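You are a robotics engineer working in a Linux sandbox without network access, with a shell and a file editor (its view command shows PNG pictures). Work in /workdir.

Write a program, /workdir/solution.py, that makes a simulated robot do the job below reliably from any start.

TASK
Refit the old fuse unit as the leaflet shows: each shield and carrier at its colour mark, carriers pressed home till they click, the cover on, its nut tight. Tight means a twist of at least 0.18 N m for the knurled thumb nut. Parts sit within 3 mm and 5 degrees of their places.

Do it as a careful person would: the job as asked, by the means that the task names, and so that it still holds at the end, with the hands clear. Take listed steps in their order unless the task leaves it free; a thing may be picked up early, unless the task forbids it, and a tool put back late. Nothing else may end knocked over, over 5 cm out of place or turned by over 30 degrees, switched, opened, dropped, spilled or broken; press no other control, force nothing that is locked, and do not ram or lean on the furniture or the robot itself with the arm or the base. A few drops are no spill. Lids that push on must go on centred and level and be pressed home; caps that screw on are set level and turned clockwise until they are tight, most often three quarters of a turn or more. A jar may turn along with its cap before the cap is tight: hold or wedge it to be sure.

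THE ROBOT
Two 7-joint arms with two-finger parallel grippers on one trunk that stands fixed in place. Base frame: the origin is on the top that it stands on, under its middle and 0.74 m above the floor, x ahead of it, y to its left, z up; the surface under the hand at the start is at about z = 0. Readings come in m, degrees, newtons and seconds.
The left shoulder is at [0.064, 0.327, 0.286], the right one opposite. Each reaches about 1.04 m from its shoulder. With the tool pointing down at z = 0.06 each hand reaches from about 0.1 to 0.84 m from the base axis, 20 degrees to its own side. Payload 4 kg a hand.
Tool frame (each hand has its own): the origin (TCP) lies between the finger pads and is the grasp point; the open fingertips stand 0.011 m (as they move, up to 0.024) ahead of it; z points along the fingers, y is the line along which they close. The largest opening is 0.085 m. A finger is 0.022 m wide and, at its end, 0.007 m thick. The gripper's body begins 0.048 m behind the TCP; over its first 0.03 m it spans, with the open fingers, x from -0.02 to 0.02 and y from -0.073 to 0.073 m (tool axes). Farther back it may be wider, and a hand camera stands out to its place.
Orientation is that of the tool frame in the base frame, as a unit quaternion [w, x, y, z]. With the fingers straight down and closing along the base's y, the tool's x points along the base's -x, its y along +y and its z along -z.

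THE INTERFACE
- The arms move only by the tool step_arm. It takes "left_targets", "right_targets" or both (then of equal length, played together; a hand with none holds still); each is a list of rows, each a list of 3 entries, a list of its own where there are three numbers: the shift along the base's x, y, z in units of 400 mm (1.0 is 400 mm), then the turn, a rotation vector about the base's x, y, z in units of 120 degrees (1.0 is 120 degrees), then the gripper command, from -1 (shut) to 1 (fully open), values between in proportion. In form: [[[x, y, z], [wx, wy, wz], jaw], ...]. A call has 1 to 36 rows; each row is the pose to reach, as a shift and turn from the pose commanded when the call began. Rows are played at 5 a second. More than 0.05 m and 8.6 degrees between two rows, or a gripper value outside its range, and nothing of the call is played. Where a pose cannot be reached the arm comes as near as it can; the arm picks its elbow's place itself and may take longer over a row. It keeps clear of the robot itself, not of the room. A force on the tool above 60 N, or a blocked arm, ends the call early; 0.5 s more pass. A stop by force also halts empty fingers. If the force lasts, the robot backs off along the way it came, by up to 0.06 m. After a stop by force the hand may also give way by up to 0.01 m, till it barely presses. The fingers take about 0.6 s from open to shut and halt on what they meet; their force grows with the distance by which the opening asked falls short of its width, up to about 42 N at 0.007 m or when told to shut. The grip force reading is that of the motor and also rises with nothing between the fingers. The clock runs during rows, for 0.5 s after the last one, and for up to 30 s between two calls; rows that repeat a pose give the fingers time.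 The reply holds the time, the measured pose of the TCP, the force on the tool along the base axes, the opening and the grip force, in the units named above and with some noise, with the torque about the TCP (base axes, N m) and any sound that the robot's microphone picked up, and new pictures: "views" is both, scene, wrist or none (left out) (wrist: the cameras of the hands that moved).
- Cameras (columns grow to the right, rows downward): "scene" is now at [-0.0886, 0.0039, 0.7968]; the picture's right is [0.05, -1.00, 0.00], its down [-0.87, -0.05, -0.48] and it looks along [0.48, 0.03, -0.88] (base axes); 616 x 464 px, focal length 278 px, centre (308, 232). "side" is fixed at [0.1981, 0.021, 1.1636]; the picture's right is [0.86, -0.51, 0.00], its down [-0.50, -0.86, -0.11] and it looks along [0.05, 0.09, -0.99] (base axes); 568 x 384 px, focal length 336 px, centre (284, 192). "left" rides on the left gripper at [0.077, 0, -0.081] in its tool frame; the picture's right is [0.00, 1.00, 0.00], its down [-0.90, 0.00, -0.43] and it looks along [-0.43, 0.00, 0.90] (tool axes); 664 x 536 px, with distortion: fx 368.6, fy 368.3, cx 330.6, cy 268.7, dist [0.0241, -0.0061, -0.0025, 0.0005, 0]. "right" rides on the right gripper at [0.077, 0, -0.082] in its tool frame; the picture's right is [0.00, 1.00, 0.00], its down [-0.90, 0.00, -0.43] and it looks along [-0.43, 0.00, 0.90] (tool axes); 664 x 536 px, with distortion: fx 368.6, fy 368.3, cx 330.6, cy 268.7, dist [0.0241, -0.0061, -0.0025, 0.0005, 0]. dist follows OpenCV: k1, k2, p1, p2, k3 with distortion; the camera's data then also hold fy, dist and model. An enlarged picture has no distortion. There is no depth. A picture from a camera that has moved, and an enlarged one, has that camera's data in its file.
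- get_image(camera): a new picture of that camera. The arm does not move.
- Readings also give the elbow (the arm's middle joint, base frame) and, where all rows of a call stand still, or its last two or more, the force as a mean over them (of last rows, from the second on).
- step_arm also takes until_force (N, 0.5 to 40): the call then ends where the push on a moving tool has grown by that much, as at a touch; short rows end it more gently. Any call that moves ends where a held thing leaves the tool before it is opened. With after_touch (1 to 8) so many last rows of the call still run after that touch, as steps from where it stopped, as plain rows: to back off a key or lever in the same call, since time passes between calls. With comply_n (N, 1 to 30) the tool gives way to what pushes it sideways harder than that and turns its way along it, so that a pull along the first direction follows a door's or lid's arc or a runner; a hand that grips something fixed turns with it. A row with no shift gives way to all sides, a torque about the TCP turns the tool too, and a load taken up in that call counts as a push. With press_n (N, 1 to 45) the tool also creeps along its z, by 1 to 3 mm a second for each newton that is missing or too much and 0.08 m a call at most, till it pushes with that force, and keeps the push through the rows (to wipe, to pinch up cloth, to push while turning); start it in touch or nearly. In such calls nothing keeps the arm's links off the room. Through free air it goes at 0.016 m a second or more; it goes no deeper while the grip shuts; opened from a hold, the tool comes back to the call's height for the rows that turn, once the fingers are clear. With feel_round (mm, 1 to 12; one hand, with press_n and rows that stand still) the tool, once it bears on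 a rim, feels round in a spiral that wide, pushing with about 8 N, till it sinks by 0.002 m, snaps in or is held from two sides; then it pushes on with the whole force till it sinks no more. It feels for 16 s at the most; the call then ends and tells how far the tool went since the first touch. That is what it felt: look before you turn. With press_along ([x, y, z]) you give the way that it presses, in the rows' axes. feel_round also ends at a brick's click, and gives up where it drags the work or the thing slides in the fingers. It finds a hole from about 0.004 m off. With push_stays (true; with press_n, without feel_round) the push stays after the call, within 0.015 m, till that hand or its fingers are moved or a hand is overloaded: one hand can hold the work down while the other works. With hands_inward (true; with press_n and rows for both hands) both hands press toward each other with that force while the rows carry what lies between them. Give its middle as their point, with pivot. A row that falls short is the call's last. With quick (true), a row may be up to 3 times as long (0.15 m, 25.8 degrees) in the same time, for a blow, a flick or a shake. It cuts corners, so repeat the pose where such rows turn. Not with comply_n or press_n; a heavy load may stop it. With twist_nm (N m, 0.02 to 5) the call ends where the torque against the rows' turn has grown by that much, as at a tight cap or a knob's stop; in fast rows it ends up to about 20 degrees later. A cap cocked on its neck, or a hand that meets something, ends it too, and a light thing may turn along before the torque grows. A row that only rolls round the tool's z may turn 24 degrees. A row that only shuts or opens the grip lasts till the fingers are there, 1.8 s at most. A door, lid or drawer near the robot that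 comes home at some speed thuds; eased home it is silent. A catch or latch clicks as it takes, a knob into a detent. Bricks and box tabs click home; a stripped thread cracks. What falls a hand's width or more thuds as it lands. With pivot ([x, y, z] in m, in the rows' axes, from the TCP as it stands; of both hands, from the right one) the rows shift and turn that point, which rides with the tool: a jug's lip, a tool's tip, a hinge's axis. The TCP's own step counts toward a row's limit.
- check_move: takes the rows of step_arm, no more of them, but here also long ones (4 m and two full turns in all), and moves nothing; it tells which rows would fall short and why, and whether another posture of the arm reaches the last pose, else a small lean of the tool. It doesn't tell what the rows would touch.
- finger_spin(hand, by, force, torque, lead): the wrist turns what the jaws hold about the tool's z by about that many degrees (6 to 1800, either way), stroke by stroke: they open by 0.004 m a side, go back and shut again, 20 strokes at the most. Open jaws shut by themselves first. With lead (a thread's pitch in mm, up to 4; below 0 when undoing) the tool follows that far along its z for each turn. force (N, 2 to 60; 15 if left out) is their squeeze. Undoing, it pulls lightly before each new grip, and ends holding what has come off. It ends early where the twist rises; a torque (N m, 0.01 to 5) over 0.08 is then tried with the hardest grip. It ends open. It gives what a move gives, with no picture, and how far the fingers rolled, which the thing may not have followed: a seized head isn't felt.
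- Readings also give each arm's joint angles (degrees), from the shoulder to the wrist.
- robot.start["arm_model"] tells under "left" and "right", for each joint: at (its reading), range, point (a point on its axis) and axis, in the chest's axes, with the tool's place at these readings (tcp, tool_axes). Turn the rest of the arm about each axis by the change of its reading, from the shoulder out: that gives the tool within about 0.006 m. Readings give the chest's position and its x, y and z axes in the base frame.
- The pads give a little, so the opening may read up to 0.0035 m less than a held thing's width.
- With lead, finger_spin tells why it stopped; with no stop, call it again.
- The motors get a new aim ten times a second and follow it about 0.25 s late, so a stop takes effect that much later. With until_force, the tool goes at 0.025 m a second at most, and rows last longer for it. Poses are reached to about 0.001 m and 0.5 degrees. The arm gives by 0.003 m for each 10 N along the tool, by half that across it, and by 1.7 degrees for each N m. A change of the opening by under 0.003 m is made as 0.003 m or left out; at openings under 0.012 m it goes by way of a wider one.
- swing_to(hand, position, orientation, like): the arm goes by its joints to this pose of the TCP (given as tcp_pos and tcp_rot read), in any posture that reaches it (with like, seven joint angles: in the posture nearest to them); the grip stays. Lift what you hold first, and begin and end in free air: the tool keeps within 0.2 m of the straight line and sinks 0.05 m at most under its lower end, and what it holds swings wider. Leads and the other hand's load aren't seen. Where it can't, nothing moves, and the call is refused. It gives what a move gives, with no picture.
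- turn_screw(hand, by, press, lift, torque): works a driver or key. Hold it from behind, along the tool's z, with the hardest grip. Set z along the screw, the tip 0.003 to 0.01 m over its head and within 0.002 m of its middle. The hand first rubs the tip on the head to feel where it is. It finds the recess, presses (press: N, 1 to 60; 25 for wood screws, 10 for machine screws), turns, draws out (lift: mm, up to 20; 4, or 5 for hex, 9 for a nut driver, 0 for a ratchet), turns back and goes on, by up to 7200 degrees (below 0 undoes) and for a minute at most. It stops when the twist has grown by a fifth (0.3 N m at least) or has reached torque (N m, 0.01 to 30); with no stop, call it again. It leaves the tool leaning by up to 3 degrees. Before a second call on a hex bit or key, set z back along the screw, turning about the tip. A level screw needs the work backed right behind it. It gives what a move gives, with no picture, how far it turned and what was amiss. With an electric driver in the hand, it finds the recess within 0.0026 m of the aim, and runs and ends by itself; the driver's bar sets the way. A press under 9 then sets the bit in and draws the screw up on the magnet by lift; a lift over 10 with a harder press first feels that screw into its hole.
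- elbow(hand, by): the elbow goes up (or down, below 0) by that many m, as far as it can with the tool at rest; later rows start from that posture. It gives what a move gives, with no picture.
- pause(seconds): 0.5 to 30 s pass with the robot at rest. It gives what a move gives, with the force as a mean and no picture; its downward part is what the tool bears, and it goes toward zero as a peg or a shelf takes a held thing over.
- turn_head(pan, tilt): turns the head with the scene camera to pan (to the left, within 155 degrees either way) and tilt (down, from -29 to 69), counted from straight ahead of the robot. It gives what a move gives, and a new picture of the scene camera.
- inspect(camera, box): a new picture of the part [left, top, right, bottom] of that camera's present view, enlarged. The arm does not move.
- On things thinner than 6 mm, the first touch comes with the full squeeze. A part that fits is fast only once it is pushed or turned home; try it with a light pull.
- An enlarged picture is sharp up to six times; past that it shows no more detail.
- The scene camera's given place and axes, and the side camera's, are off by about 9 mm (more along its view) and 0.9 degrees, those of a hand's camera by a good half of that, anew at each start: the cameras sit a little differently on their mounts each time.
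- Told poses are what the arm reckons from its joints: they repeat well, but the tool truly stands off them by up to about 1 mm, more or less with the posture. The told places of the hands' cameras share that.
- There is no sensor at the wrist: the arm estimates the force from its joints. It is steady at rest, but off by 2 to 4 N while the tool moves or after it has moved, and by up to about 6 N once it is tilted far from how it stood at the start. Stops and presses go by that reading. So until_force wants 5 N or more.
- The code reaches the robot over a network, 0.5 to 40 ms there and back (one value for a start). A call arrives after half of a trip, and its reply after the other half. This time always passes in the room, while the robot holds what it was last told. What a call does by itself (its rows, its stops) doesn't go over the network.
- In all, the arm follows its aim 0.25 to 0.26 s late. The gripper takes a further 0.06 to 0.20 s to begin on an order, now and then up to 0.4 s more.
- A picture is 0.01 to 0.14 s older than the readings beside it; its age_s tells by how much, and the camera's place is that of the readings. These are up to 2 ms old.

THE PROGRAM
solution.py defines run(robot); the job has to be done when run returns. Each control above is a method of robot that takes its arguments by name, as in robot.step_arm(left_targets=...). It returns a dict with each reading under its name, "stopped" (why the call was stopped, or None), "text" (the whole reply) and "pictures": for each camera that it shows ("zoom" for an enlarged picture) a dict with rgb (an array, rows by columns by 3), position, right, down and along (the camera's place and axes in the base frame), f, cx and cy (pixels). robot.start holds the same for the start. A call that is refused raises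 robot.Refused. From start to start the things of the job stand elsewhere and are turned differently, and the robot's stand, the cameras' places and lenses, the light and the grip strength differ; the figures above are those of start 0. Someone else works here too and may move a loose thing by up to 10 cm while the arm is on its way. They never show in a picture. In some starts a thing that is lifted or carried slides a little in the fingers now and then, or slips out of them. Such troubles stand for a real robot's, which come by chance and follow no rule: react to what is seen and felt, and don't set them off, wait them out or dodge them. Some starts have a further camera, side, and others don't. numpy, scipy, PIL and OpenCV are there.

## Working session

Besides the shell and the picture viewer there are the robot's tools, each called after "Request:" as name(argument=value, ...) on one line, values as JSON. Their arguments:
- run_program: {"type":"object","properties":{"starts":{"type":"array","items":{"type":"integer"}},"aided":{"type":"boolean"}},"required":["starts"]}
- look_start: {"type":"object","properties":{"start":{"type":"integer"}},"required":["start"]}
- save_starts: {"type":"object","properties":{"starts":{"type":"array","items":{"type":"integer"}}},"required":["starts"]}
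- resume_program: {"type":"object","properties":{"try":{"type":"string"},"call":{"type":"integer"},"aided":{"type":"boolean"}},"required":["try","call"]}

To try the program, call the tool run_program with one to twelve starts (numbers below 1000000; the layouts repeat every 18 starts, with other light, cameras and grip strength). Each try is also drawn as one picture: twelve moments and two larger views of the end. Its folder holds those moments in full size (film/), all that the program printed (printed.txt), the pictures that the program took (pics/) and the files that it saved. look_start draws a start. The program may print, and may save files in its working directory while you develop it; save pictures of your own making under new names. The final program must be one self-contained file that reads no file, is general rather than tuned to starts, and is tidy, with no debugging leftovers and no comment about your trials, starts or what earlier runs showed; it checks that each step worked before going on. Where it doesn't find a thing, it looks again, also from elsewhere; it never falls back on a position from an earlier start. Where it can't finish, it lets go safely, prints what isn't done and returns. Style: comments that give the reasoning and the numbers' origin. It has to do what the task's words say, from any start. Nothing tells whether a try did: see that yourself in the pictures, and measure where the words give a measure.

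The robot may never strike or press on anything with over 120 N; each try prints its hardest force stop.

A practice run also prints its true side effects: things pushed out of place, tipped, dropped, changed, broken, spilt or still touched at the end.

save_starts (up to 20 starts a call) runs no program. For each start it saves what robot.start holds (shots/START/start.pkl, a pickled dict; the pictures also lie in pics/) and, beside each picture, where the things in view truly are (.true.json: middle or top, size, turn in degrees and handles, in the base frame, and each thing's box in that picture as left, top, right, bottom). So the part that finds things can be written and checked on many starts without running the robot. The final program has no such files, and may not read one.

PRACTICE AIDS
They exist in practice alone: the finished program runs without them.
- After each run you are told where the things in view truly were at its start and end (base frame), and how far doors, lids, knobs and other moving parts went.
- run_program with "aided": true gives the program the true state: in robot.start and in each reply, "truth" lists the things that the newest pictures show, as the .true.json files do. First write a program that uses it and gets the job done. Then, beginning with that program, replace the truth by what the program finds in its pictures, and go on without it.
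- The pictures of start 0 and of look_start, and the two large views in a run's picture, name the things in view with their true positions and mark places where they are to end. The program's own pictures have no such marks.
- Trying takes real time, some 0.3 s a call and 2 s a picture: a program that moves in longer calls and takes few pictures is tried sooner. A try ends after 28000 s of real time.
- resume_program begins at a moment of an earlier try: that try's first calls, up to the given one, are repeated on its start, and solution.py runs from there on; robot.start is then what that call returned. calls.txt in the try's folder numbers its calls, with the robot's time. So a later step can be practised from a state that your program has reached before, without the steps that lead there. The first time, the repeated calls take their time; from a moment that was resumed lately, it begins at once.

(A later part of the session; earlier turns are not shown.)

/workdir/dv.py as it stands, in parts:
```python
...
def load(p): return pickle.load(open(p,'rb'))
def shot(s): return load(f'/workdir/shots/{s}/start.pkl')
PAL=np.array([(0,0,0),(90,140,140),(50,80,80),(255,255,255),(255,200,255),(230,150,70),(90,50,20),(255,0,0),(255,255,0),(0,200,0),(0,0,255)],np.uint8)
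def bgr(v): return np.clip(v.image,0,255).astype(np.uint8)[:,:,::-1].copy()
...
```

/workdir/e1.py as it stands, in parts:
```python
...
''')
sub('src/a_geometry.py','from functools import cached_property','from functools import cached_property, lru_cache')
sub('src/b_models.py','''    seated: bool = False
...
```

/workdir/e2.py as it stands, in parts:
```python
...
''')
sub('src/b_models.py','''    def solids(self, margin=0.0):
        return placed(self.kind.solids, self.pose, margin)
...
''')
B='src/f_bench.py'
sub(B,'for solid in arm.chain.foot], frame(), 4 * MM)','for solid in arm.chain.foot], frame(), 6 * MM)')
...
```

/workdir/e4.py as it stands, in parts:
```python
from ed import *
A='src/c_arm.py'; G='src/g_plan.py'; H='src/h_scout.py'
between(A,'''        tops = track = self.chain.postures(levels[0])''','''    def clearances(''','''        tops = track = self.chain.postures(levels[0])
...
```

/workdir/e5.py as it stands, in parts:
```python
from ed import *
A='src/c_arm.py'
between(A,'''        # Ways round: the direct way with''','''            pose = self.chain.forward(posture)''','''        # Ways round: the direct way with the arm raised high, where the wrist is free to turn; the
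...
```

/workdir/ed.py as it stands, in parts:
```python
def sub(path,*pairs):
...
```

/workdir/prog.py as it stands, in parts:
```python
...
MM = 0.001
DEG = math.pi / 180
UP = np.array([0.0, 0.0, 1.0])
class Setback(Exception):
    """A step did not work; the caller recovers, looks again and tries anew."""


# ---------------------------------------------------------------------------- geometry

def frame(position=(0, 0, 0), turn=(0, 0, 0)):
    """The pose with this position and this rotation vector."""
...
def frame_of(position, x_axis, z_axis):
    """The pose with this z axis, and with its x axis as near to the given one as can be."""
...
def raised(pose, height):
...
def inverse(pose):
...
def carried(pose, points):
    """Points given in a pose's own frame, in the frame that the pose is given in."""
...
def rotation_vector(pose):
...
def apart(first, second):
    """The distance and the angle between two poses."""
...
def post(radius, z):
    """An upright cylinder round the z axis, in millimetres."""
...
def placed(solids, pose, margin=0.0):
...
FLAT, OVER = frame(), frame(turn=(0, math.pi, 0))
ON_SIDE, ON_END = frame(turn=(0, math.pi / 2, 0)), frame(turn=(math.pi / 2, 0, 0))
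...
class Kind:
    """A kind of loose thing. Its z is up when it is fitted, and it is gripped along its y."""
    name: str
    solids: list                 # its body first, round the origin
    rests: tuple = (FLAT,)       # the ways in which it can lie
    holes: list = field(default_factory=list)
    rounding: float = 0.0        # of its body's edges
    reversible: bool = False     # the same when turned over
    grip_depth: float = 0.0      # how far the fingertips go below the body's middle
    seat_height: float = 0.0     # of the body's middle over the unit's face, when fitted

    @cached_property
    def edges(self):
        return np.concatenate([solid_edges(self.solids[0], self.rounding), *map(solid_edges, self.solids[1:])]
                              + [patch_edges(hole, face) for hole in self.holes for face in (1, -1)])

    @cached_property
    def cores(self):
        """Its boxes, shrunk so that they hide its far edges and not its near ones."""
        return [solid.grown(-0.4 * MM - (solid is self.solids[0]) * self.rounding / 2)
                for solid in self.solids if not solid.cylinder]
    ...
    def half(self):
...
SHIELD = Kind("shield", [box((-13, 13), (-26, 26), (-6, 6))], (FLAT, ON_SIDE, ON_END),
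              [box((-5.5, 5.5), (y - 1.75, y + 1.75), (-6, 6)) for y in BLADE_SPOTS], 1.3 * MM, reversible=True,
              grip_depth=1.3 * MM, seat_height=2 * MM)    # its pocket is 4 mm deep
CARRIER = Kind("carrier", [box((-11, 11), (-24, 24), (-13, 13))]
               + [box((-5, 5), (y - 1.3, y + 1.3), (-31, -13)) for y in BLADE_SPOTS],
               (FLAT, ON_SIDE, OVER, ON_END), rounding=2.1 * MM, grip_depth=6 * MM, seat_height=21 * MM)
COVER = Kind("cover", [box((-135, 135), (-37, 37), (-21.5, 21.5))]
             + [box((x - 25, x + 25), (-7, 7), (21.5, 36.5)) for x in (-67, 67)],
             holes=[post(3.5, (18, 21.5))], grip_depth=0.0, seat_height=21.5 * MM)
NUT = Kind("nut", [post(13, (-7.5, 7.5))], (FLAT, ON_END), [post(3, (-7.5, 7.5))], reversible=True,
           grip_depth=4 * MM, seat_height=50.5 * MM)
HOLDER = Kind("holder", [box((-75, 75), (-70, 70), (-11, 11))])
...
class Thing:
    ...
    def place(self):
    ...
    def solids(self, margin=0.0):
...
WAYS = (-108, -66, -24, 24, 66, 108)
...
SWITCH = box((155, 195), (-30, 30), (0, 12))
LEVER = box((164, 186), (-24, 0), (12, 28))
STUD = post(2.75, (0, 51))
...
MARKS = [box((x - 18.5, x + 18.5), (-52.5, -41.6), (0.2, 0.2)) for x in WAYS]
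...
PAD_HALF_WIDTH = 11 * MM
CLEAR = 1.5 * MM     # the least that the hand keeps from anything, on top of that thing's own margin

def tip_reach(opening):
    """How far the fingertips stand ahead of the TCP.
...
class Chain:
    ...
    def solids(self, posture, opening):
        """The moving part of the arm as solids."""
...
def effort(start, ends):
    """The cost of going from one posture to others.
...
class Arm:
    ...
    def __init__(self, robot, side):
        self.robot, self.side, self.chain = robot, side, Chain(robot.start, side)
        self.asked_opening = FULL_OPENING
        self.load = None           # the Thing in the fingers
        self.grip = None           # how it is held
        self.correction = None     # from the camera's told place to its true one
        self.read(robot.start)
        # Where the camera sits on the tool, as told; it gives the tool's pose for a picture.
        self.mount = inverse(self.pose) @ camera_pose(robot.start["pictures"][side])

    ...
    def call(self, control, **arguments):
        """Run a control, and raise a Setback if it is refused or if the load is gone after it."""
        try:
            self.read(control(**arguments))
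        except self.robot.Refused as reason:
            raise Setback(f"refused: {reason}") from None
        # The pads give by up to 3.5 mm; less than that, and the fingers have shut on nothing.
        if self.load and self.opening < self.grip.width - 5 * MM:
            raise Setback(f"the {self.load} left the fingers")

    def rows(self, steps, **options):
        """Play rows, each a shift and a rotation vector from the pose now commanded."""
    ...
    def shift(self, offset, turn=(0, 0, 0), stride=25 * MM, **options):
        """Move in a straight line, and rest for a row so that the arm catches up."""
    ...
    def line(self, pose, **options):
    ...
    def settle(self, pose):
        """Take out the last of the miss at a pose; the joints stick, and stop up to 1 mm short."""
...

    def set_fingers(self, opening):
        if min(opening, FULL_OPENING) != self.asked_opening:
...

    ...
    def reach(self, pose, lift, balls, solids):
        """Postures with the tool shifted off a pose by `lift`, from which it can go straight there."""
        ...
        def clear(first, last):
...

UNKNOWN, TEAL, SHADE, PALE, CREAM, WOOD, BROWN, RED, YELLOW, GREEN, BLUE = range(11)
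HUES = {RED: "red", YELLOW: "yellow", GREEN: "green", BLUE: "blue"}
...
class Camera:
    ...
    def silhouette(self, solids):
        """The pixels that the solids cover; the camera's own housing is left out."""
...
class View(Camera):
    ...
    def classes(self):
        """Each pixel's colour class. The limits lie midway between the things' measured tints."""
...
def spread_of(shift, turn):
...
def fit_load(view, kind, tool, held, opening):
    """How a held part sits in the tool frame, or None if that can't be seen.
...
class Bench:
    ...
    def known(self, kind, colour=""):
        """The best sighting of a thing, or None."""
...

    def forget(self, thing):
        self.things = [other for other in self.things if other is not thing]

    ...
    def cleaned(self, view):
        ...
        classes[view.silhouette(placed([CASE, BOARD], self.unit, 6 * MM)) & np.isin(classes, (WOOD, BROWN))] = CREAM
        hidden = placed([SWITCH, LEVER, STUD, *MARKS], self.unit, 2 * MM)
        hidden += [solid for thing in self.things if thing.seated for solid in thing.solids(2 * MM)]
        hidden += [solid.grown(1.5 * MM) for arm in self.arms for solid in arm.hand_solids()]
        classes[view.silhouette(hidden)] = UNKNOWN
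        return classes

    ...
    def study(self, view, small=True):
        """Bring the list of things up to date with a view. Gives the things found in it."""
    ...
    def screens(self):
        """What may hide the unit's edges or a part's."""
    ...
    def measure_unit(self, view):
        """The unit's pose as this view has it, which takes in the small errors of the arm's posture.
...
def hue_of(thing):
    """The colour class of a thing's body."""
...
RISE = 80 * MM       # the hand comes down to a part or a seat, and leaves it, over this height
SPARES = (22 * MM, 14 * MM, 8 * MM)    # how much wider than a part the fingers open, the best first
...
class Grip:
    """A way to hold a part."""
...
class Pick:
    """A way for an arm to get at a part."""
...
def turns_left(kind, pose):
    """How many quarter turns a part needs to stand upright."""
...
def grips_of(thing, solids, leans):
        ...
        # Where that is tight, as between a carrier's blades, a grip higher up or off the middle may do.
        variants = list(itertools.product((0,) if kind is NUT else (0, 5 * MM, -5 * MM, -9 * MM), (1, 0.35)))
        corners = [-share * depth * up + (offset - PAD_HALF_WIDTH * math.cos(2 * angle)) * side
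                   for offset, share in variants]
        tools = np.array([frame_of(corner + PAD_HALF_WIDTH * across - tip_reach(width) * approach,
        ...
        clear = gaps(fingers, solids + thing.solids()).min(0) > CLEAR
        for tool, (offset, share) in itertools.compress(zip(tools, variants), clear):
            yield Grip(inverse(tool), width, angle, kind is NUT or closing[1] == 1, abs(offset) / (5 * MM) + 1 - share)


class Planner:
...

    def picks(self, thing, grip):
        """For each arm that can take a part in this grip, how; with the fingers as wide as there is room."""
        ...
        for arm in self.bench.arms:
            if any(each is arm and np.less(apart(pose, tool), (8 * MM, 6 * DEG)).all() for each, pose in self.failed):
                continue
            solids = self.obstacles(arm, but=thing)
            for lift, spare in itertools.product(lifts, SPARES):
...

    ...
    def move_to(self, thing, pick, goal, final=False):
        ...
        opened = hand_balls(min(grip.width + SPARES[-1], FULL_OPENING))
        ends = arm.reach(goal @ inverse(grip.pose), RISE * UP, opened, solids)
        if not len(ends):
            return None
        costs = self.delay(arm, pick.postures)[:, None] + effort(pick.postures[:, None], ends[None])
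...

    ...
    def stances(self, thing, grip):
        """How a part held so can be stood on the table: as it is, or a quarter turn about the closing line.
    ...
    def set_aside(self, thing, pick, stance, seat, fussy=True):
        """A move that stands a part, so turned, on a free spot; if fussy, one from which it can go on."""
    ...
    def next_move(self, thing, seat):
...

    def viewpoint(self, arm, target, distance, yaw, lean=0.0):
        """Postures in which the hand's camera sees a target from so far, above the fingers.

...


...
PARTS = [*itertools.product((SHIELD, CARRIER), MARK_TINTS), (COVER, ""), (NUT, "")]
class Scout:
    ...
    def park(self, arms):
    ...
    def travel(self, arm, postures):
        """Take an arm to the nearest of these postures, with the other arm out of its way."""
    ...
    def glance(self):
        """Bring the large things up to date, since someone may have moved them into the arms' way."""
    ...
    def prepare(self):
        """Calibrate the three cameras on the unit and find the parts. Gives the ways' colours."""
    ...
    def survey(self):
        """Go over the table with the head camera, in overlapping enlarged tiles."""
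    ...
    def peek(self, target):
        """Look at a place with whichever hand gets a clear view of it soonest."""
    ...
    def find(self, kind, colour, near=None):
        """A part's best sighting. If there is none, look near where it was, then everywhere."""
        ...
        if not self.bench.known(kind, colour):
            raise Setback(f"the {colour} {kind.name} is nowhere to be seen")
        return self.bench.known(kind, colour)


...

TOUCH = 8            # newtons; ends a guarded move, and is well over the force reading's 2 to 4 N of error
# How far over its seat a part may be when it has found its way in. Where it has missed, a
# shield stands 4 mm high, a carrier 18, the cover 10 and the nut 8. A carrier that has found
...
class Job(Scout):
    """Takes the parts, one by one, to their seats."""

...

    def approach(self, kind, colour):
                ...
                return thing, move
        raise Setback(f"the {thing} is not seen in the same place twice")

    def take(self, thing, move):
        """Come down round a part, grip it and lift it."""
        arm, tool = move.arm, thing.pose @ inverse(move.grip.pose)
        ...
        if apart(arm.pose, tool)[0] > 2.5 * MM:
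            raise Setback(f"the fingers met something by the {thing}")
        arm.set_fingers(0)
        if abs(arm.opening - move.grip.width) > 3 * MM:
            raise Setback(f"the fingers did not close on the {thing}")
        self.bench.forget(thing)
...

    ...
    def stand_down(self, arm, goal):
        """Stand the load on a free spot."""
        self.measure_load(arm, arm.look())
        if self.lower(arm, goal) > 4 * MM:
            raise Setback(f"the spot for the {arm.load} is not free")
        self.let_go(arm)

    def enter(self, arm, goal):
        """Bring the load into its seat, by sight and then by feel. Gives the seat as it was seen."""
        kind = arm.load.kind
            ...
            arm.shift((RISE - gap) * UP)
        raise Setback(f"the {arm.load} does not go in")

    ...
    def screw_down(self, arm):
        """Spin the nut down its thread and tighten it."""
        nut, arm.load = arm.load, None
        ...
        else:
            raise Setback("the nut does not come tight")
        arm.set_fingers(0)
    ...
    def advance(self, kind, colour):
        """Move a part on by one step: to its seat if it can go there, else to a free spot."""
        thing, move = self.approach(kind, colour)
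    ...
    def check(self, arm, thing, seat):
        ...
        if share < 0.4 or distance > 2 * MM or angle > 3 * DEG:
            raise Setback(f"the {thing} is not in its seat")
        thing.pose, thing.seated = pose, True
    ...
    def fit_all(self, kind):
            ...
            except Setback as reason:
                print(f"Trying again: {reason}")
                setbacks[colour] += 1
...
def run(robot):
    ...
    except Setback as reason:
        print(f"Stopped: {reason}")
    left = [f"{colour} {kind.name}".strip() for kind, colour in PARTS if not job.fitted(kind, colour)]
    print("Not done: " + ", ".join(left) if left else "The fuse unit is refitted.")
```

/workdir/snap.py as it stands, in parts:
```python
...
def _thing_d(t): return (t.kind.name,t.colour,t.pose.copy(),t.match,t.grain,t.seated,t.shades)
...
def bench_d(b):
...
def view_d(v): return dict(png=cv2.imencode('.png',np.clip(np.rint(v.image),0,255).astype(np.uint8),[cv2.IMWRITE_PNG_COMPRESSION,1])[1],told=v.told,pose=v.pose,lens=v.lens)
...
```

```bash
cd /workdir && grep -E "lower|call|let go|heard|stopped|load" runs/011_start3/log.txt | cut -c1-260 | sed -n '1,200p' | awk 'NR<=14 || NR>=34' | head -70; grep -h -i -E "felt|feel|spiral|held from|sank|sunk|rolled" runs/00[678]_start0/printed.txt | cut -c1-300 | sort | uniq -c | sort -rn | head -20
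```

```text
[s25 c76 t164]   load white shield shift [ 0.5  0.4 -0.3] [ 0.1 -0.   0.1] share 0.89 w 0.0259
   lower gap 0.2 off [ 0.2 -0.5  0.2] [ 0.  -0.2 -0. ] F [-0.8  0.4  6.6] t 168.6
   let go right [ -64.5 -152.8  -35.9] F [-0.8  0.4  6.6]
[s28 c94 t191]   load white shield shift [0.1 0.3 0.4] [0.  3.2 0. ] share 0.83 w 0.052
   lower gap -0.8 off [ 0.6  0.1 -0.8] [0.1 0.1 0.2] F [0.2 0.1 3.1] t 196.3
   let go right [-107.3    0.5    1.4] F [0.2 0.1 3.1]
[s40 c125 t243]   load grey shield shift [-0.4  0.1  1. ] [-0.   0.2  0. ] share 0.76 w 0.052
   lower gap -0.7 off [ 0.9  0.3 -0.8] [-0.  -0.4 -0. ] F [-0.2 -0.5  0.1] t 248.2
   let go left [-504.9   48.6  -36.7] F [-0.2 -0.5  0.1]
[s43 c141 t271]   load grey shield shift [-1.3  0.4  1. ] [ 0.  -1.3 -0. ] share 0.76 w 0.052
   lower gap -0.4 off [ 0.4 -0.1 -0.4] [-0.  -0.2  0. ] F [ 0.7 -1.5 -0.1] t 275.5
   let go left [66.1  1.   1.9] F [ 0.7 -1.5 -0.1]
[s47 c158 t297]   load red shield shift [-0.9  0.4  1.4] [ 0.  -0.8  0. ] share 0.76 w 0.052
   stopped: stopped in row 7 (left hand): the force on the tool changed by as much as was asked; the commanded pose now lies on the row's line, as far along as the tool got step_arm c 160
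   let go left [-105.7    2.6   19.7] F [-3.6 -2.3 20.6]
[s83 c286 t523]   load red carrier shift [-0.6  0.4 -0.4] [-0.1  1.1  0. ] share 0.68 w 0.0481
   lower gap 0.2 off [0.2 0.6 0.1] [ 0.1  0.2 -0.2] F [0.9 0.8 4.5] t 527.8
   let go right [536.4 124.8 -10.8] F [0.9 0.8 4.5]
[s86 c304 t555]   load red carrier shift [ 0.7  0.1 -0.4] [-0.  -1.6 -0. ] share 0.59 w 0.0481
   stopped: stopped in row 4 (right hand): the force on the tool changed by as much as was asked; the commanded pose now lies on the row's line, as far along as the tool got step_arm c 306
   lower gap 17.0 off [-0.6  0.4 17. ] [-0.1 -0.2  0.4] F [-1.7  2.8  2. ] t 559.0
   stopped: stopped in row 6 (right hand): it sank and bears again, or is held from two sides; the commanded pose is now the measured one step_arm c 307
   call {'press_n': 8, 'feel_round': 3} [294.  137.7  90.1] [-2.   2.   1.6] ['the right tool went since the first touch: [-0.0002, -0.0037, -0.0058]', 'stopped in row 6 (right hand): it sank and bears again, or is held from two sides; the com']
[s87 c309 t566]   load red carrier shift [ 0.3 -0.1 -0.3] [-0.1  0.1  0. ] share 0.64 w 0.0481
   stopped: stopped in row 5 (right hand): the force on the tool changed by as much as was asked; the commanded pose now lies on the row's line, as far along as the tool got step_arm c 311
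   lower gap 16.6 off [ 0.   0.  16.6] [ 0.  -0.  -0.1] F [0.  1.8 1. ] t 570.0
   call {'press_n': 8, 'feel_round': 3} [293.6 139.   83.4] [-1.1 -1.9  9.9] ['the right tool went since the first touch: [-0.0002, -0.0008, -0.0042]']
   call {'press_n': 30} [293.8 139.4  82.4] [-3.4 -7.8 29.3] []
   heard snap step_arm c 314
   call {'press_n': 45} [293.7 142.   73.5] [ -4.2 -10.2  42.3] ['heard: snap']
   let go right [-67.8   0.5  16.7] F [ -4.2 -10.2  42.3]
[s91 c330 t617]   load green carrier shift [-0.9  0.1  1.7] [-0.   0.4 -0. ] share 0.52 w 0.0481
   stopped: stopped in row 7 (right hand): the force on the tool changed by as much as was asked; the commanded pose now lies on the row's line, as far along as the tool got step_arm c 332
   lower gap 4.2 off [-1.7 -0.4  4.2] [ 0.1  0.  -0.2] F [ 0.9  1.2 -3.7] t 621.6
   heard snap step_arm c 333
   call {'press_n': 30} [293.7  51.4  76.8] [-6.1 -8.1 29.3] ['heard: snap']
   let go right [25.4  0.2 17.6] F [-6.1 -8.1 29.3]
[s95 c349 t648]   load blue carrier shift [-0.1  0.1  1.7] [-0.  -3.5  0. ] share 0.51 w 0.0481
   stopped: stopped in row 5 (right hand): the force on the tool changed by as much as was asked; the commanded pose now lies on the row's line, as far along as the tool got step_arm c 351
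   lower gap 14.3 off [-1.1 -0.3 14.3] [ 0.3 -0.1 -0.2] F [ 0.4 -1.   0.6] t 652.6
   call {'press_n': 8, 'feel_round': 3} [293.8  96.2  82.4] [ 1.2  0.7 10.1] ['the right tool went since the first touch: [-0.0003, -0.0008, -0.0055]']
   heard snap step_arm c 353
   call {'press_n': 30} [293.7  96.9  78.2] [-1.8 -5.9 28.5] ['heard: snap']
   let go right [-22.1   0.4  19.1] F [-1.8 -5.9 28.5]
[s99 c368 t694]   load yellow carrier shift [-0.8  0.1  0.9] [ 0.  -1.7 -0. ] share 0.52 w 0.0481
   stopped: stopped in row 4 (right hand): the force on the tool changed by as much as was asked; the commanded pose now lies on the row's line, as far along as the tool got step_arm c 370
   lower gap 15.5 off [ 0.1 -0.1 15.5] [0.1 0.  0.1] F [-0.7  0.9  3.5] t 698.6
   stopped: stopped in row 6 (right hand): it sank and bears again, or is held from two sides; the commanded pose is now the measured one step_arm c 371
   call {'press_n': 8, 'feel_round': 3} [294.4 -35.7  89.4] [-0.4  2.5  3.7] ['the right tool went since the first touch: [0.0002, -0.004, -0.0064]', 'stopped in row 6 (right hand): it sank and bears again, or is held from two sides; the com']
   heard snap step_arm c 372
   call {'press_n': 30} [294.1 -34.   78.2] [-7.1 -2.6 30.8] ['heard: snap']
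   let go right [110.    0.1  19.7] F [-7.1 -2.6 30.8]
      1 spin [295.6  74.9 114.3] [0.8, -0.3, -0.2] w 0.036 0.0 t 303.8 ['fingers rolled: 900.0', 'strokes: 6'] ['fingers rolled', 'strokes']
      1 spin [295.2  74.9 113. ] [1.4, 0.7, -0.3] w 0.036 0.1 t 365.7 ['fingers rolled: 553.0', 'strokes: 6', 'stopped: the twist at the wrist rose to the torque asked for'] ['fingers rolled', 'strokes']
      1 spin [295.1  74.6 115.8] [1.2, 0.0, 0.4] w 0.036 0.0 t 232.1 ['fingers rolled: 960.0', 'strokes: 6'] ['fingers rolled', 'strokes']
      1 feel [295.7 -33.5  64.5] [1.0, -1.9, -0.1] w 0.052 41.8 t 110.4 ['the left tool went since the first touch: [-0.0014, -0.0013, -0.0033]', 'stopped in row 6 (left hand): it sank and bears again, or is held from two sides; the commanded pose is now the measured one'] ['the left tool went since the fir
      1 feel [295.2 -33.   84.2] [1.3, -0.6, 1.5] w 0.048 42.0 t 210.9 ['the right tool went since the first touch: [-0.0002, -0.0002, -0.0057]', 'stopped in row 6 (right hand): it sank and bears again, or is held from two sides; the commanded pose is now the measured one'] ['the right tool went since the f
```

```bash
cd /workdir && python3 - <<'E'
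from ed import *
sub('src/a_geometry.py','''    """A step did not work; the caller recovers, looks again and tries anew."""
''','''    """A step did not work; the caller recovers, looks again and tries anew."""


# A degenerate picture can also upset a fit or a drawing; that is handled like any setback.
TROUBLES = (Setback, ValueError, cv2.error)
''')
sub('src/b_models.py','''    seat_height: float = 0.0     # of the body's middle over the unit's face, when fitted
''','''    seat_height: float = 0.0     # of the body's middle over the unit's face, when fitted
    bears: float = 0.0           # how high over its seat it rests when it has just been put in
    misses: float = 0.0          # and how high if it has missed its way in
''',
'''              grip_depth=1.3 * MM, seat_height=2 * MM)    # its pocket is 4 mm deep''',
'''              grip_depth=1.3 * MM, seat_height=2 * MM, misses=4 * MM)''',
'''               (FLAT, ON_SIDE, OVER, ON_END), rounding=2.1 * MM, grip_depth=6 * MM, seat_height=21 * MM)''',
'''               (FLAT, ON_SIDE, OVER, ON_END), rounding=2.1 * MM,
               grip_depth=6 * MM, seat_height=21 * MM, bears=6 * MM, misses=18 * MM)''',
'''             holes=[post(3.5, (18, 21.5))], grip_depth=0.0, seat_height=21.5 * MM)''',
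'''             holes=[post(3.5, (18, 21.5))], seat_height=21.5 * MM, misses=10.4 * MM)''',
'''           grip_depth=4 * MM, seat_height=50.5 * MM)''',
'''           grip_depth=4 * MM, seat_height=50.5 * MM, bears=5.4 * MM, misses=8 * MM)''')
sub('src/c_arm.py','''        self.correction = None     # from the camera's told place to its true one
''','''        self.fallen = None         # a Thing that has left the fingers, where it was last held
        self.refuge = None         # the pose in free air from which the hand has come down
        self.correction = None     # from the camera's told place to its true one
''',
'''            raise Setback(f"the {self.load} left the fingers")
''','''            self.fallen = self.unload()
            raise Setback(f"the {self.fallen} left the fingers")

    def unload(self):
        thing, self.load = self.load, None
        thing.pose = self.pose @ self.grip.pose
        return thing
''',
'''    def set_fingers(self, opening):''','''    def dip(self, pose, force=TOUCH, **options):
        """Go toward a pose until something is met; retreat() leads back. Tells whether it got there."""
        self.refuge = self.pose if self.refuge is None else self.refuge
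        self.line(pose, until_force=force, **options)
        return apart(self.pose, pose)[0] < 2.5 * MM

    def bear_down(self, force, rows=4, **options):
        """Push straight down with a force; the push ends with the call."""
        self.rows(np.zeros((rows, 6)), press_n=force, press_along=[0, 0, -1], **options)

    def retreat(self):
        refuge, self.refuge = self.refuge, None
        if refuge is not None:
            self.line(refuge)

    def set_fingers(self, opening):''',
'''CLEAR = 1.5 * MM ''','''TOUCH = 8            # newtons; ends a guarded move, and is well over the force reading's 2 to 4 N of error
CLEAR = 1.5 * MM ''')
sub('src/d_sight.py','''UNKNOWN, TEAL, SHADE, PALE, CREAM, WOOD, BROWN, RED, YELLOW, GREEN, BLUE = range(11)''',
'''UNKNOWN, FITTED, TEAL, SHADE, PALE, CREAM, WOOD, BROWN, RED, YELLOW, GREEN, BLUE = range(12)''')
sub('dv.py','PAL=np.array([(0,0,0),','PAL=np.array([(0,0,0),(90,0,90),')
sub('src/f_bench.py','''        hidden = placed([SWITCH, LEVER, STUD, *MARKS], self.unit, 2 * MM)
        hidden += [solid for thing in self.things if thing.seated for solid in thing.solids(2 * MM)]
        hidden +=''','''        for thing in self.things:
            # A part may have fallen onto a seated one, so other colours stay. A carrier that is
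            # missing may stand on its own shield.
            if thing.seated and (thing.kind is not SHIELD or self.known(CARRIER, thing.colour) or self.held(CARRIER)):
                others = [hue for hue in HUES if hue != hue_of(thing)]
                others += [PALE] * (hue_of(thing) in HUES)
                classes[view.silhouette(thing.solids(2 * MM)) & ~np.isin(classes, others)] = FITTED
        hidden = placed([SWITCH, LEVER, STUD, *MARKS], self.unit, 2 * MM)
        hidden +=''',
'''    def forget(self, thing):''','''    def held(self, kind):
        return any(arm.load and arm.load.kind is kind for arm in self.arms)

    def forget(self, thing):''')
sub('src/g_plan.py','''        variants = list(itertools.product((0,) if kind is NUT else (0, 5 * MM, -5 * MM, -9 * MM), (1, 0.35)))
        corners = [-share * depth * up + (offset - PAD_HALF_WIDTH * math.cos(2 * angle)) * side
                   for offset, share in variants]''','''        variants = list(itertools.product((0,) if kind is NUT else (0, 5 * MM, -5 * MM, -9 * MM), (False, True)))
        corners = [(offset - PAD_HALF_WIDTH * math.cos(2 * angle)) * side - (depth / 2 - 1 * MM if high else depth) * up
                   for offset, high in variants]''',
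'''        for tool, (offset, share) in itertools.compress(zip(tools, variants), clear):
            yield Grip(inverse(tool), width, angle, kind is NUT or closing[1] == 1, abs(offset) / (5 * MM) + 1 - share)''',
'''        for tool, (offset, high) in itertools.compress(zip(tools, variants), clear):
            yield Grip(inverse(tool), width, angle, kind is NUT or closing[1] == 1, abs(offset) / (5 * MM) + 0.65 * high)''',
'''            if any(each is arm and np.less(apart(pose, tool), (8 * MM, 6 * DEG)).all() for each, pose in self.failed):
                continue
''','''            if self.shuns(arm, tool):
                continue
''',
'''    def picks(self, thing, grip):''','''    def shuns(self, arm, tool):
        return any(each is arm and np.less(apart(pose, tool), (8 * MM, 6 * DEG)).all() for each, pose in self.failed)

    def picks(self, thing, grip):''',
'''        ends = arm.reach(goal @ inverse(grip.pose), RISE * UP, opened, solids)
        if not len(ends):
''','''        tool = goal @ inverse(grip.pose)
        ends = arm.reach(tool, RISE * UP, opened, solids)
        if not len(ends) or self.shuns(arm, tool):
''',
'''    def viewpoint(self''','''    def way_down(self, arm, seat):
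        """A move that stands a hand's load on any free spot, or None."""
        thing, grip = replace(arm.load, pose=arm.pose @ arm.grip.pose), arm.grip
        pick = Pick(arm, grip, grip.width, RISE * UP, arm.posture[None])
        for _, stance in sorted(self.stances(thing, grip), key=lambda way: (turns_left(thing.kind, way[1]), way[0])):
            move = self.set_aside(thing, pick, stance, seat, fussy=False)
            if move:
                return move
        return None

    def viewpoint(self''')
E
cat > src/i_job.py <<'E'


# ---------------------------------------------------------------------------- the job

THREAD_PITCH = 0.8   # millimetres; the nut goes down 5.4 mm in 6.7 turns
TIGHTENING = 0.25    # N m; the job asks for 0.18
SEATED = 1.6 * MM    # how far off its seat's height a part may feel; the arm itself is off by up to 1 mm


def in_seat(pose, seat):
    """Whether a part stands upright within a seat's outline, either way round, at whatever height."""
    step = inverse(seat) @ pose
    return np.linalg.norm(step[:2, 3]) < 4 * MM and abs(step[2, 2]) > math.cos(6 * DEG)


class Job(Scout):
    """Takes the parts, one by one, to their seats."""

    def __init__(self, robot):
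        super().__init__(robot)
        self.colours = None      # of the six ways
        self.attempt = None      # the arm, and the tool pose that it is now making for

    def seat(self, kind, colour):
        way = WAYS[self.colours.index(colour)] * MM if colour else 0
        return self.bench.unit @ frame((way, 0, kind.seat_height))

    def undone(self):
        """The parts that are not yet fitted, in the leaflet's order."""
        return [part for part in PARTS if not (self.bench.known(*part) and self.bench.known(*part).seated)]

    # ------------------------------------------------------------------------ taking a part

    def come_over(self, thing, move):
        arm = move.pick.arm
        self.attempt = arm, thing.pose @ inverse(move.pick.grip.pose)
        arm.set_fingers(move.pick.opening)
        self.travel(arm, move.start)

    def approach(self, thing, seat):
        """Bring a hand over a part, and see it there with a hand's camera. Gives the part and its move."""
        part = thing.kind, thing.colour
        move = self.planner.next_move(thing, seat)
        for _ in range(4):
            self.come_over(thing, move)
            # The part may have been moved in the meantime, so only what is seen now counts.
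            before, before.match = thing, 0.0
            seen = self.bench.study(move.pick.arm.look())
            if not any(each is self.bench.known(*part) and each.match > 0.5 for each in seen):
                self.peek(before.place)
            self.bench.forget(before)
            thing = self.find(*part)
            move = self.planner.next_move(thing, seat)
            if np.linalg.norm(thing.place - before.place) < 25 * MM:
                self.come_over(thing, move)
                return thing, move
        raise Setback(f"the {thing} is not seen in the same place twice")

    def take(self, thing, pick):
        """Come down round a part, grip it and lift it."""
        arm, tool = pick.arm, thing.pose @ inverse(pick.grip.pose)
        arm.line(frame(pick.lift) @ tool)
        if not arm.dip(tool):
            raise Setback(f"the fingers met something by the {thing}")
        arm.settle(tool)
        arm.set_fingers(0)
        if abs(arm.opening - pick.grip.width) > 2.5 * MM:
            arm.set_fingers(pick.opening)
            raise Setback(f"the fingers did not close on the {thing}")
        # The pads have centred and squared it; along them it sits where the hand really came to.
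        held = pick.grip.pose.copy()
        held[[0, 2], 3] = (inverse(arm.pose) @ thing.pose)[[0, 2], 3]
        self.bench.forget(thing)
        arm.load, arm.grip = thing, replace(pick.grip, pose=held)
        arm.retreat()

    def measure_load(self, arm, view):
        """Find how the load now sits in the fingers. Gives how far it has slid and turned, if it shows."""
        before = arm.grip.pose
        held = fit_load(view, arm.load.kind, arm.pose, before, arm.opening)
        if held is None:
            return math.inf, math.inf
        arm.grip = replace(arm.grip, pose=held)
        return apart(before, held)

    # ------------------------------------------------------------------------ putting it down

    def height_over(self, arm, goal):
        return (arm.pose @ arm.grip.pose)[2, 3] - goal[2, 3]

    def lower(self, arm, goal, hover, force=TOUCH):
        """Lower the load toward a goal until it bears. Gives how high over the goal it then is."""
        tool = goal @ inverse(arm.grip.pose)
        arm.line(raised(tool, RISE))
        # The arm strays by up to 1 mm on its way; a halt just before the touch takes that out.
        if arm.dip(raised(tool, hover)):
            arm.settle(raised(tool, hover))
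            arm.dip(raised(arm.pose, -hover), force, stride=3 * MM)
            arm.bear_down(force)
        return self.height_over(arm, goal)

    def let_go(self, arm):
        thing = arm.unload()
        self.bench.things.append(thing)
        arm.set_fingers(arm.grip.width + SPARES[-1])
        arm.retreat()
        return thing

    def stand_down(self, arm, goal):
        """Stand the load on a free spot."""
        # Where it can't be seen how the load sits, it may hang lower than it did.
        slack = 5 * MM if self.measure_load(arm, arm.look())[0] < math.inf else 20 * MM
        if self.lower(arm, goal, slack) > slack:
            self.bench.bare &= np.linalg.norm(self.bench.cells - goal[:3, 3], axis=2) > 0.06
            raise Setback(f"the spot for the {arm.load} is not free")
        self.let_go(arm)

    def aim(self, arm, goal):
        """Measure the load and its seat in one view, so that the camera's errors cancel. Gives the seat."""
        thing, view = arm.load, arm.look()
        slid, turned = self.measure_load(arm, view)
        # A crooked grip would tilt the fingers onto the unit; the nut must lie on the wrist's axis.
        if slid > 8 * MM or turned > (3 if thing.kind is NUT else 10) * DEG:
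            raise Setback(f"the {thing} has slid in the fingers")
        if thing.kind is COVER:
            return goal    # it hides the unit
        error = self.bench.measure_unit(view) @ inverse(self.bench.unit)
        if thing.kind is CARRIER:
            # Its blades go through the shield, which has half a millimetre of play in its pocket.
            shield = error @ self.bench.known(SHIELD, thing.colour).pose
            pose, share = fit_thing(view, SHIELD, shield, spread_of((0.6, 0.6, 0.1), (0.1, 0.1, 0.6)),
                                    self.bench.screens())
            error = pose @ inverse(shield) @ error if share > 0.4 else error
        return error @ goal

    def enter(self, arm, goal):
        """Bring the load into its seat, by sight and then by feel."""
        kind = arm.load.kind
        entered = kind.bears + max(SEATED, (kind.misses - kind.bears) / 4 * (kind is CARRIER))
        # The slots' chamfers guide the blades only under a firmer push.
        force = 14 if kind is CARRIER else TOUCH
        for _ in range(3):
            seat = self.aim(arm, goal)
            height = self.lower(arm, seat, kind.misses + 4 * MM, force)
            if entered < height < kind.misses + 3 * MM:
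                arm.bear_down(force, rows=6, feel_round=3)
            if kind is COVER and SEATED / 2 < self.height_over(arm, seat) < 5 * MM:
                # An end may ride on one of the ribs that flank it; a turn to and fro lets it drop.
                arm.rows(np.outer([0.5, 1, 0.5, 0, -0.5, -1, -0.5, 0, 0], [0, 0, 0, 0, 0, DEG]), press_n=force)
            if self.height_over(arm, seat) < entered:
                return
            arm.retreat()
        raise Setback(f"the {arm.load} does not go in")

    # ------------------------------------------------------------------------ driving it home

    def check(self, arm, thing, seat):
        """Make sure by sight that a part is in its seat, now that the hand has left it."""
        pose, share = fit_thing(arm.look(), thing.kind, raised(seat, thing.kind.bears),
                                spread_of((2, 2, 2), (0.5, 0.5, 2)), self.bench.screens())
        if share < 0.4 or not in_seat(pose, seat) or apart(pose, seat)[1] > 4 * DEG:
            arm.fallen = thing
            self.bench.forget(thing)
            raise Setback(f"the {thing} is not in its seat")

    def spin(self, arm, degrees):
        """Spin the nut clockwise, leaving the fingers open. Tells whether it has come up tight."""
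        arm.call(self.robot.finger_spin, hand=arm.side, by=degrees, torque=TIGHTENING, lead=THREAD_PITCH)
        arm.asked_opening = arm.opening
        return "rose to the torque" in arm.reply["text"]

    def screw_down(self, arm, seat):
        """Spin the nut down its thread and tighten it."""
        # The fingertips stay 4.5 mm over the cover, less the 2.4 mm that they follow in three turns.
        tips = seat[:3, 3] + (4.5 * MM - NUT.half[2]) * UP
        tool = frame_of(tips + tip_reach(2 * NUT.half[0]) * UP, arm.pose[:3, 0], -UP)
        arm.set_fingers(2 * NUT.half[0] + SPARES[1])
        arm.line(raised(tool, RISE))
        for _ in range(6):
            if not arm.dip(tool):
                raise Setback("the fingers met something by the nut")
            arm.settle(tool)
            if self.spin(arm, 1080):
                break
        else:
            raise Setback("the nut does not come tight")
        arm.set_fingers(0)
        arm.shift((0, 0, 0), (0, 0, -60 * DEG))
        arm.set_fingers(2 * NUT.half[0] + SPARES[1])
        arm.shift(RISE * UP)
        arm.refuge = None

    def press(self, arm, kind, seat):
        """Press on a part's top with the shut fingertips. Gives how high it then stands over its seat."""
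        top = carried(seat, (22 * MM * (kind is COVER), 0, kind.half[2]))    # between stud and handle
        tool = frame_of(top + tip_reach(0) * UP, arm.pose[:3, 0], -UP)
        arm.set_fingers(0)
        arm.line(raised(tool, RISE / 2))
        arm.dip(raised(tool, kind.bears))
        arm.bear_down(TOUCH)

        def height():
            return arm.pose[2, 3] - tool[2, 3]

        # Push fits take up to 45 N.
        for force in (25, 35, 45, 45) if kind is CARRIER else ():
            if SEATED < height() < kind.bears + 4 * MM:
                arm.bear_down(force, rows=8)
        found = height()
        arm.shift(RISE * UP)
        arm.refuge = None
        return found

    def secure(self, arm, thing, seat):
        """With the empty hand over a part that is in its seat: see that it is, and drive it home."""
        self.check(arm, thing, seat)
        if thing.kind is NUT:
            self.screw_down(arm, seat)
        height = self.press(arm, thing.kind, seat)
        if abs(height) > SEATED:
            raise Setback(f"the {thing} stands {height / MM:.1f} mm over its seat")
        thing.pose, thing.seated = seat, True
        self.planner.failed.clear()

    # ------------------------------------------------------------------------ the whole job

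    def advance(self, kind, colour):
        """Move a part on by one step: to its seat if it can go there, else to a free spot."""
        self.glance()
        seat, thing = self.seat(kind, colour), self.find(kind, colour)
        if in_seat(thing.pose, seat) and thing.place[2] < seat[2, 3] + kind.bears + 2.5 * MM:
            move = self.planner.next_move(thing, seat)
            self.come_over(thing, move)
            self.secure(move.pick.arm, thing, seat)
            return
        thing, move = self.approach(thing, seat)
        arm = move.pick.arm
        self.take(thing, move.pick)
        self.glance()
        self.attempt = arm, move.goal @ inverse(arm.grip.pose)
        self.travel(arm, move.end)
        if not move.final:
            self.stand_down(arm, move.goal)
            return
        self.enter(arm, move.goal)
        if kind is NUT:
            # A first turn puts it on the thread before the hand leaves it.
            arm.load = None
            self.spin(arm, 360)
            thing.pose = raised(seat, kind.bears)
            self.bench.things.append(thing)
            arm.retreat()
        else:
            self.let_go(arm)
        self.secure(arm, thing, seat)

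    def empty(self, arm):
        """Bring a hand back into free air, and stand its load on a free spot."""
        arm.retreat()
        if arm.load:
            move = self.planner.way_down(arm, self.seat(arm.load.kind, arm.load.colour))
            if move is None:
                raise Setback(f"no free spot for the {arm.load}")
            self.travel(arm, move.end)
            self.stand_down(arm, move.goal)

    def recover(self):
        """After a setback: get the hands empty and clear, and look for what has fallen."""
        if self.attempt:
            self.planner.failed.append(self.attempt)
        self.attempt = None
        for arm in self.arms:
            for _ in range(3):
                try:
                    self.empty(arm)
                    break
                except TROUBLES as reason:
                    print(f"Trying again: {reason}")
            if arm.load:
                arm.dip(raised(arm.pose, -arm.pose[2, 3]))
                self.let_go(arm)
            fallen, arm.fallen = arm.fallen, None
            if fallen:
                self.peek(fallen.place * [1, 1, 0])

    def work(self):
        """Fit the parts kind by kind. A part that gives trouble waits until the others have had their turn."""
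        setbacks = dict.fromkeys(PARTS, 0)

        def remoteness(part):
            """How far a part lies from the hand that is at work."""
            thing = self.bench.known(*part)
            arm = max(self.arms, key=lambda each: effort(each.posture, self.planner.parked[each]))
            return np.linalg.norm(thing.place - arm.pose[:3, 3]) if thing else math.inf

        # No part takes more than three moves, unless something goes wrong.
        for _ in range(5 * len(PARTS)):
            undone = self.undone()
            if not undone:
                return
            part = min((part for part in undone if part[0] is undone[0][0]),
                       key=lambda part: (setbacks[part], remoteness(part)))
            if setbacks[part] > 5:
                return
            try:
                if setbacks[part] > 1:
                    self.survey()
                self.advance(*part)
            except TROUBLES as reason:
                print(f"Trying again: {reason}")
                setbacks[part] += 1
                self.recover()

    def do(self):
        for _ in range(3):
            try:
                self.colours = self.prepare()
                break
            except TROUBLES as reason:
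                print(f"Trying again: {reason}")
        else:
            return
        self.work()
        self.park(self.arms)


def run(robot):
    job = Job(robot)
    try:
        job.do()
    except TROUBLES as reason:
        print(f"Stopped: {reason}")
    undone = [f"{colour} {kind.name}".strip() for kind, colour in job.undone()]
    print("Not done: " + ", ".join(undone) if undone else "The fuse unit is refitted.")
E
cat > dev.py <<'E'
# ---- dev only: logging
np.set_printoptions(precision=1,suppress=True,linewidth=220)
_S=dict(n=0,calls=0,t=0,truth=None,rep=None)
def _save(tag,bench,view=None,**kw):
    _S['n']+=1
    _pk.dump(dict(tag=tag,bench=bench_d(bench),view=view and view_d(view),calls=_S['calls'],t=_S['t'],truth=_S['truth'],**kw),open(f"s{_S['n']:03d}_{tag}.pkl",'wb'))
    return f"[s{_S['n']} c{_S['calls']} t{_S['t']:.0f}]"
def _wrap(cls,name):
    def deco(f):
        old=getattr(cls,name); setattr(cls,name,lambda *a,**k: f(old,*a,**k))
    return deco
class _Robot:
    def __init__(s,r): s.r=r; s.start=r.start; s.Refused=r.Refused
    def __getattr__(s,n):
        def f(**k):
            rep=getattr(s.r,n)(**k); _S['calls']+=1; _S['t']=rep.get('time_s',_S['t'])
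            if rep.get('truth'): _S['truth']=rep['truth']
            if rep.get('heard'): print('   heard',rep['heard'],n,'c',_S['calls'])
            if rep.get('stopped'): print('   stopped:',rep['stopped'].split(';')[0][8:150],n,'c',_S['calls'])
            return rep
        return f
def _lie(t):
    z=t.pose[2,:3]; i=np.argmax(np.abs(z)); return 'SEF'[i] if i<2 or z[2]>0 else 'O'
def _short(t): return f"{t.colour[:1]+t.colour[-1:]}.{t.kind.name[:2]}{_lie(t)}({t.place[0]*1e3:.0f},{t.place[1]*1e3:.0f},{t.place[2]*1e3:.0f}|{t.match:.2f})"
@_wrap(Bench,'study')
def _(old,b,view,*a,**k):
    tag=_save('study' if not k else 'glance',b,view,k=k); t0=_tm.process_time(); f=old(b,view,*a,**k)
    print(tag,'study' if not k else f'glance lf{b.leaflet[:2,3]*1e3}',f'{_tm.process_time()-t0:.1f}s',' '.join(map(_short,f))); return f
_locate=locate_unit
def locate_unit(view,near):
    _save('locate',_S['bench'],view); return _locate(view,near)
@_wrap(Scout,'calibrate_hand')
def _(old,s,arm):
    v=old(s,arm); print('calib',arm.side,len(v),arm.correction[:3,3]*1e3,rotation_vector(arm.correction)/DEG*10,'unit',s.bench.unit[:3,3]*1e3,round(rotation_vector(s.bench.unit)[2]/DEG,2),'t',_S['t']); return v
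@_wrap(Scout,'__init__')
def _(old,s,robot):
    old(s,robot); _S['bench']=s.bench; _S['scout']=s
    _pk.dump({k:(v if k!='pictures' else {c:{**p,'rgb':p['rgb'][:4,:4]} for c,p in v.items()}) for k,v in robot.start.items()},open('start.pkl','wb'))
@_wrap(Scout,'peek')
def _(old,s,target):
    print('peek',target*1e3); return old(s,target)
_log=open('log.txt','w',buffering=1); _print=print
def print(*a):
    _print(*a,file=_log)
    if isinstance(a[0],str) and a[0].split(' ')[0] in ('Trying','Stopped:','Not','The','Looking'):
        _print(f"t{_S['t']:.0f} c{_S['calls']}",a[0][:150])
        import traceback,sys
        if sys.exc_info()[0] not in (None,Setback): _print(traceback.format_exc(),file=_log)
def _d6(P): return f"{P[:3,3]*1e3} {rotation_vector(P)/DEG}"
def _F(arm): return np.array(arm.reply[arm.side+'_ft_force'])
@_wrap(Job,'advance')
def _(old,j,kind,colour):
    print(_save('advance',j.bench,colours=j.colours,head=j.head_correction),'=== advance',colour,kind.name); return old(j,kind,colour)
@_wrap(Planner,'next_move')
def _(old,p,thing,seat,*a,**k):
    t0=_tm.process_time()
    try: m=old(p,thing,seat,*a,**k)
    except Setback: print(_save('noplan',p.bench,thing=_thing_d(thing),seat=seat),'NO PLAN',_short(thing),f'{_tm.process_time()-t0:.0f}s'); raise
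    k=m.pick; print('   plan',_short(thing),k.arm.side,'FINAL' if m.final else f'stage {m.goal[:3,3]*1e3}',f'lean {k.grip.lean/DEG:.0f} w{k.grip.width*1e3:.0f} o{k.opening*1e3:.0f} flaw{k.grip.flaw:.1f} {_tm.process_time()-t0:.1f}s'); return m
_fit=fit_thing
def fit_thing(*a,**k):
    r=_fit(*a,**k); _S['fits']=_S.get('fits',[])[-150:]+[r]; return r
@_wrap(Job,'measure_load')
def _(old,j,arm,view):
    tag=_save('load',j.bench,view); g=arm.grip.pose.copy(); _S['fits']=[]; r=old(j,arm,view)
    print(tag,'  load',arm.load,'shift',(arm.grip.pose[:3,3]-g[:3,3])*1e3,rotation_vector(arm.grip.pose@inverse(g))/DEG,'share',round(max(f[1] for f in _S['fits']),2),len(_S['fits']),'w',arm.opening); return r
@_wrap(Bench,'measure_unit')
def _(old,b,view):
    P=old(b,view); print('   unit',_d6(inverse(b.unit)@P)); return P
@_wrap(Job,'aim')
def _(old,j,arm,goal):
    P=old(j,arm,goal)
    if arm.load.kind is CARRIER: print('   aim',_d6(inverse(j.bench.unit)@P@inverse(goal)@j.bench.unit@frame((inverse(j.bench.unit)@goal)[:3,3]*[1,0,0])),'share',round(_S['fits'][-1][1],2))
    return P
@_wrap(Job,'lower')
def _(old,j,arm,goal,*a):
    g=old(j,arm,goal,*a); print('   lower gap',round(g*1e3,1),'off',_d6(inverse(goal)@arm.pose@arm.grip.pose),'F',_F(arm),'t',_S['t']); return g
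@_wrap(Job,'let_go')
def _(old,j,arm):
    print('   let go',arm.side,(inverse(j.bench.unit)@arm.pose@arm.grip.pose)[:3,3]*1e3); return old(j,arm)
@_wrap(Job,'check')
def _(old,j,arm,thing,seat):
    look=arm.look
    def l(): v=look(); _S['tag']=_save('check',j.bench,v,thing=_thing_d(thing),seat=seat); return v
    arm.look=l
    try: old(j,arm,thing,seat)
    finally: del arm.look; P,s=_S['fits'][-1]; print(_S['tag'],'  check',_d6(inverse(seat)@P),round(s,2))
@_wrap(Job,'press')
def _(old,j,arm,kind,seat):
    h=old(j,arm,kind,seat); print('   PRESS',kind.name,round(h*1e3,1)); return h
@_wrap(Arm,'call')
def _(old,arm,control,**k):
    z=arm.pose[2,3]
    old(arm,control,**k)
    if k.get('press_n',0)>14 or 'feel_round' in k or 'by' in k or _S.get('verbose'): print('   call',{a:b for a,b in k.items() if 'targets' not in a and a not in('press_along','hand')},f'z {z*1e3:.1f}->',arm.pose[:3,3]*1e3,_F(arm),arm.reply[arm.side+'_torque'],[l[:80] for l in arm.reply['text'].split('\n') if not l.startswith(('left_','right_','time_s','chest','head','left joints','right joints','truth','stopped','heard'))])
_run=run
def run(robot):
    import traceback
    t0=_tm.time()
    try: _run(_Robot(robot))
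    except Exception: _print(traceback.format_exc()[-900:])
    _print('real',round(_tm.time()-t0),'cpu',round(_tm.process_time()),'sim',_S['t'])
E
cat > only_end.py <<'E'
_undone=Job.undone
Job.undone=lambda j:[p for p in _undone(j) if p[0] in (COVER,NUT)]
E
python3 build.py snap.py dev.py only_end.py && python3 -m pyflakes prog.py
```

```text
python3.13: No module named pyflakes
```

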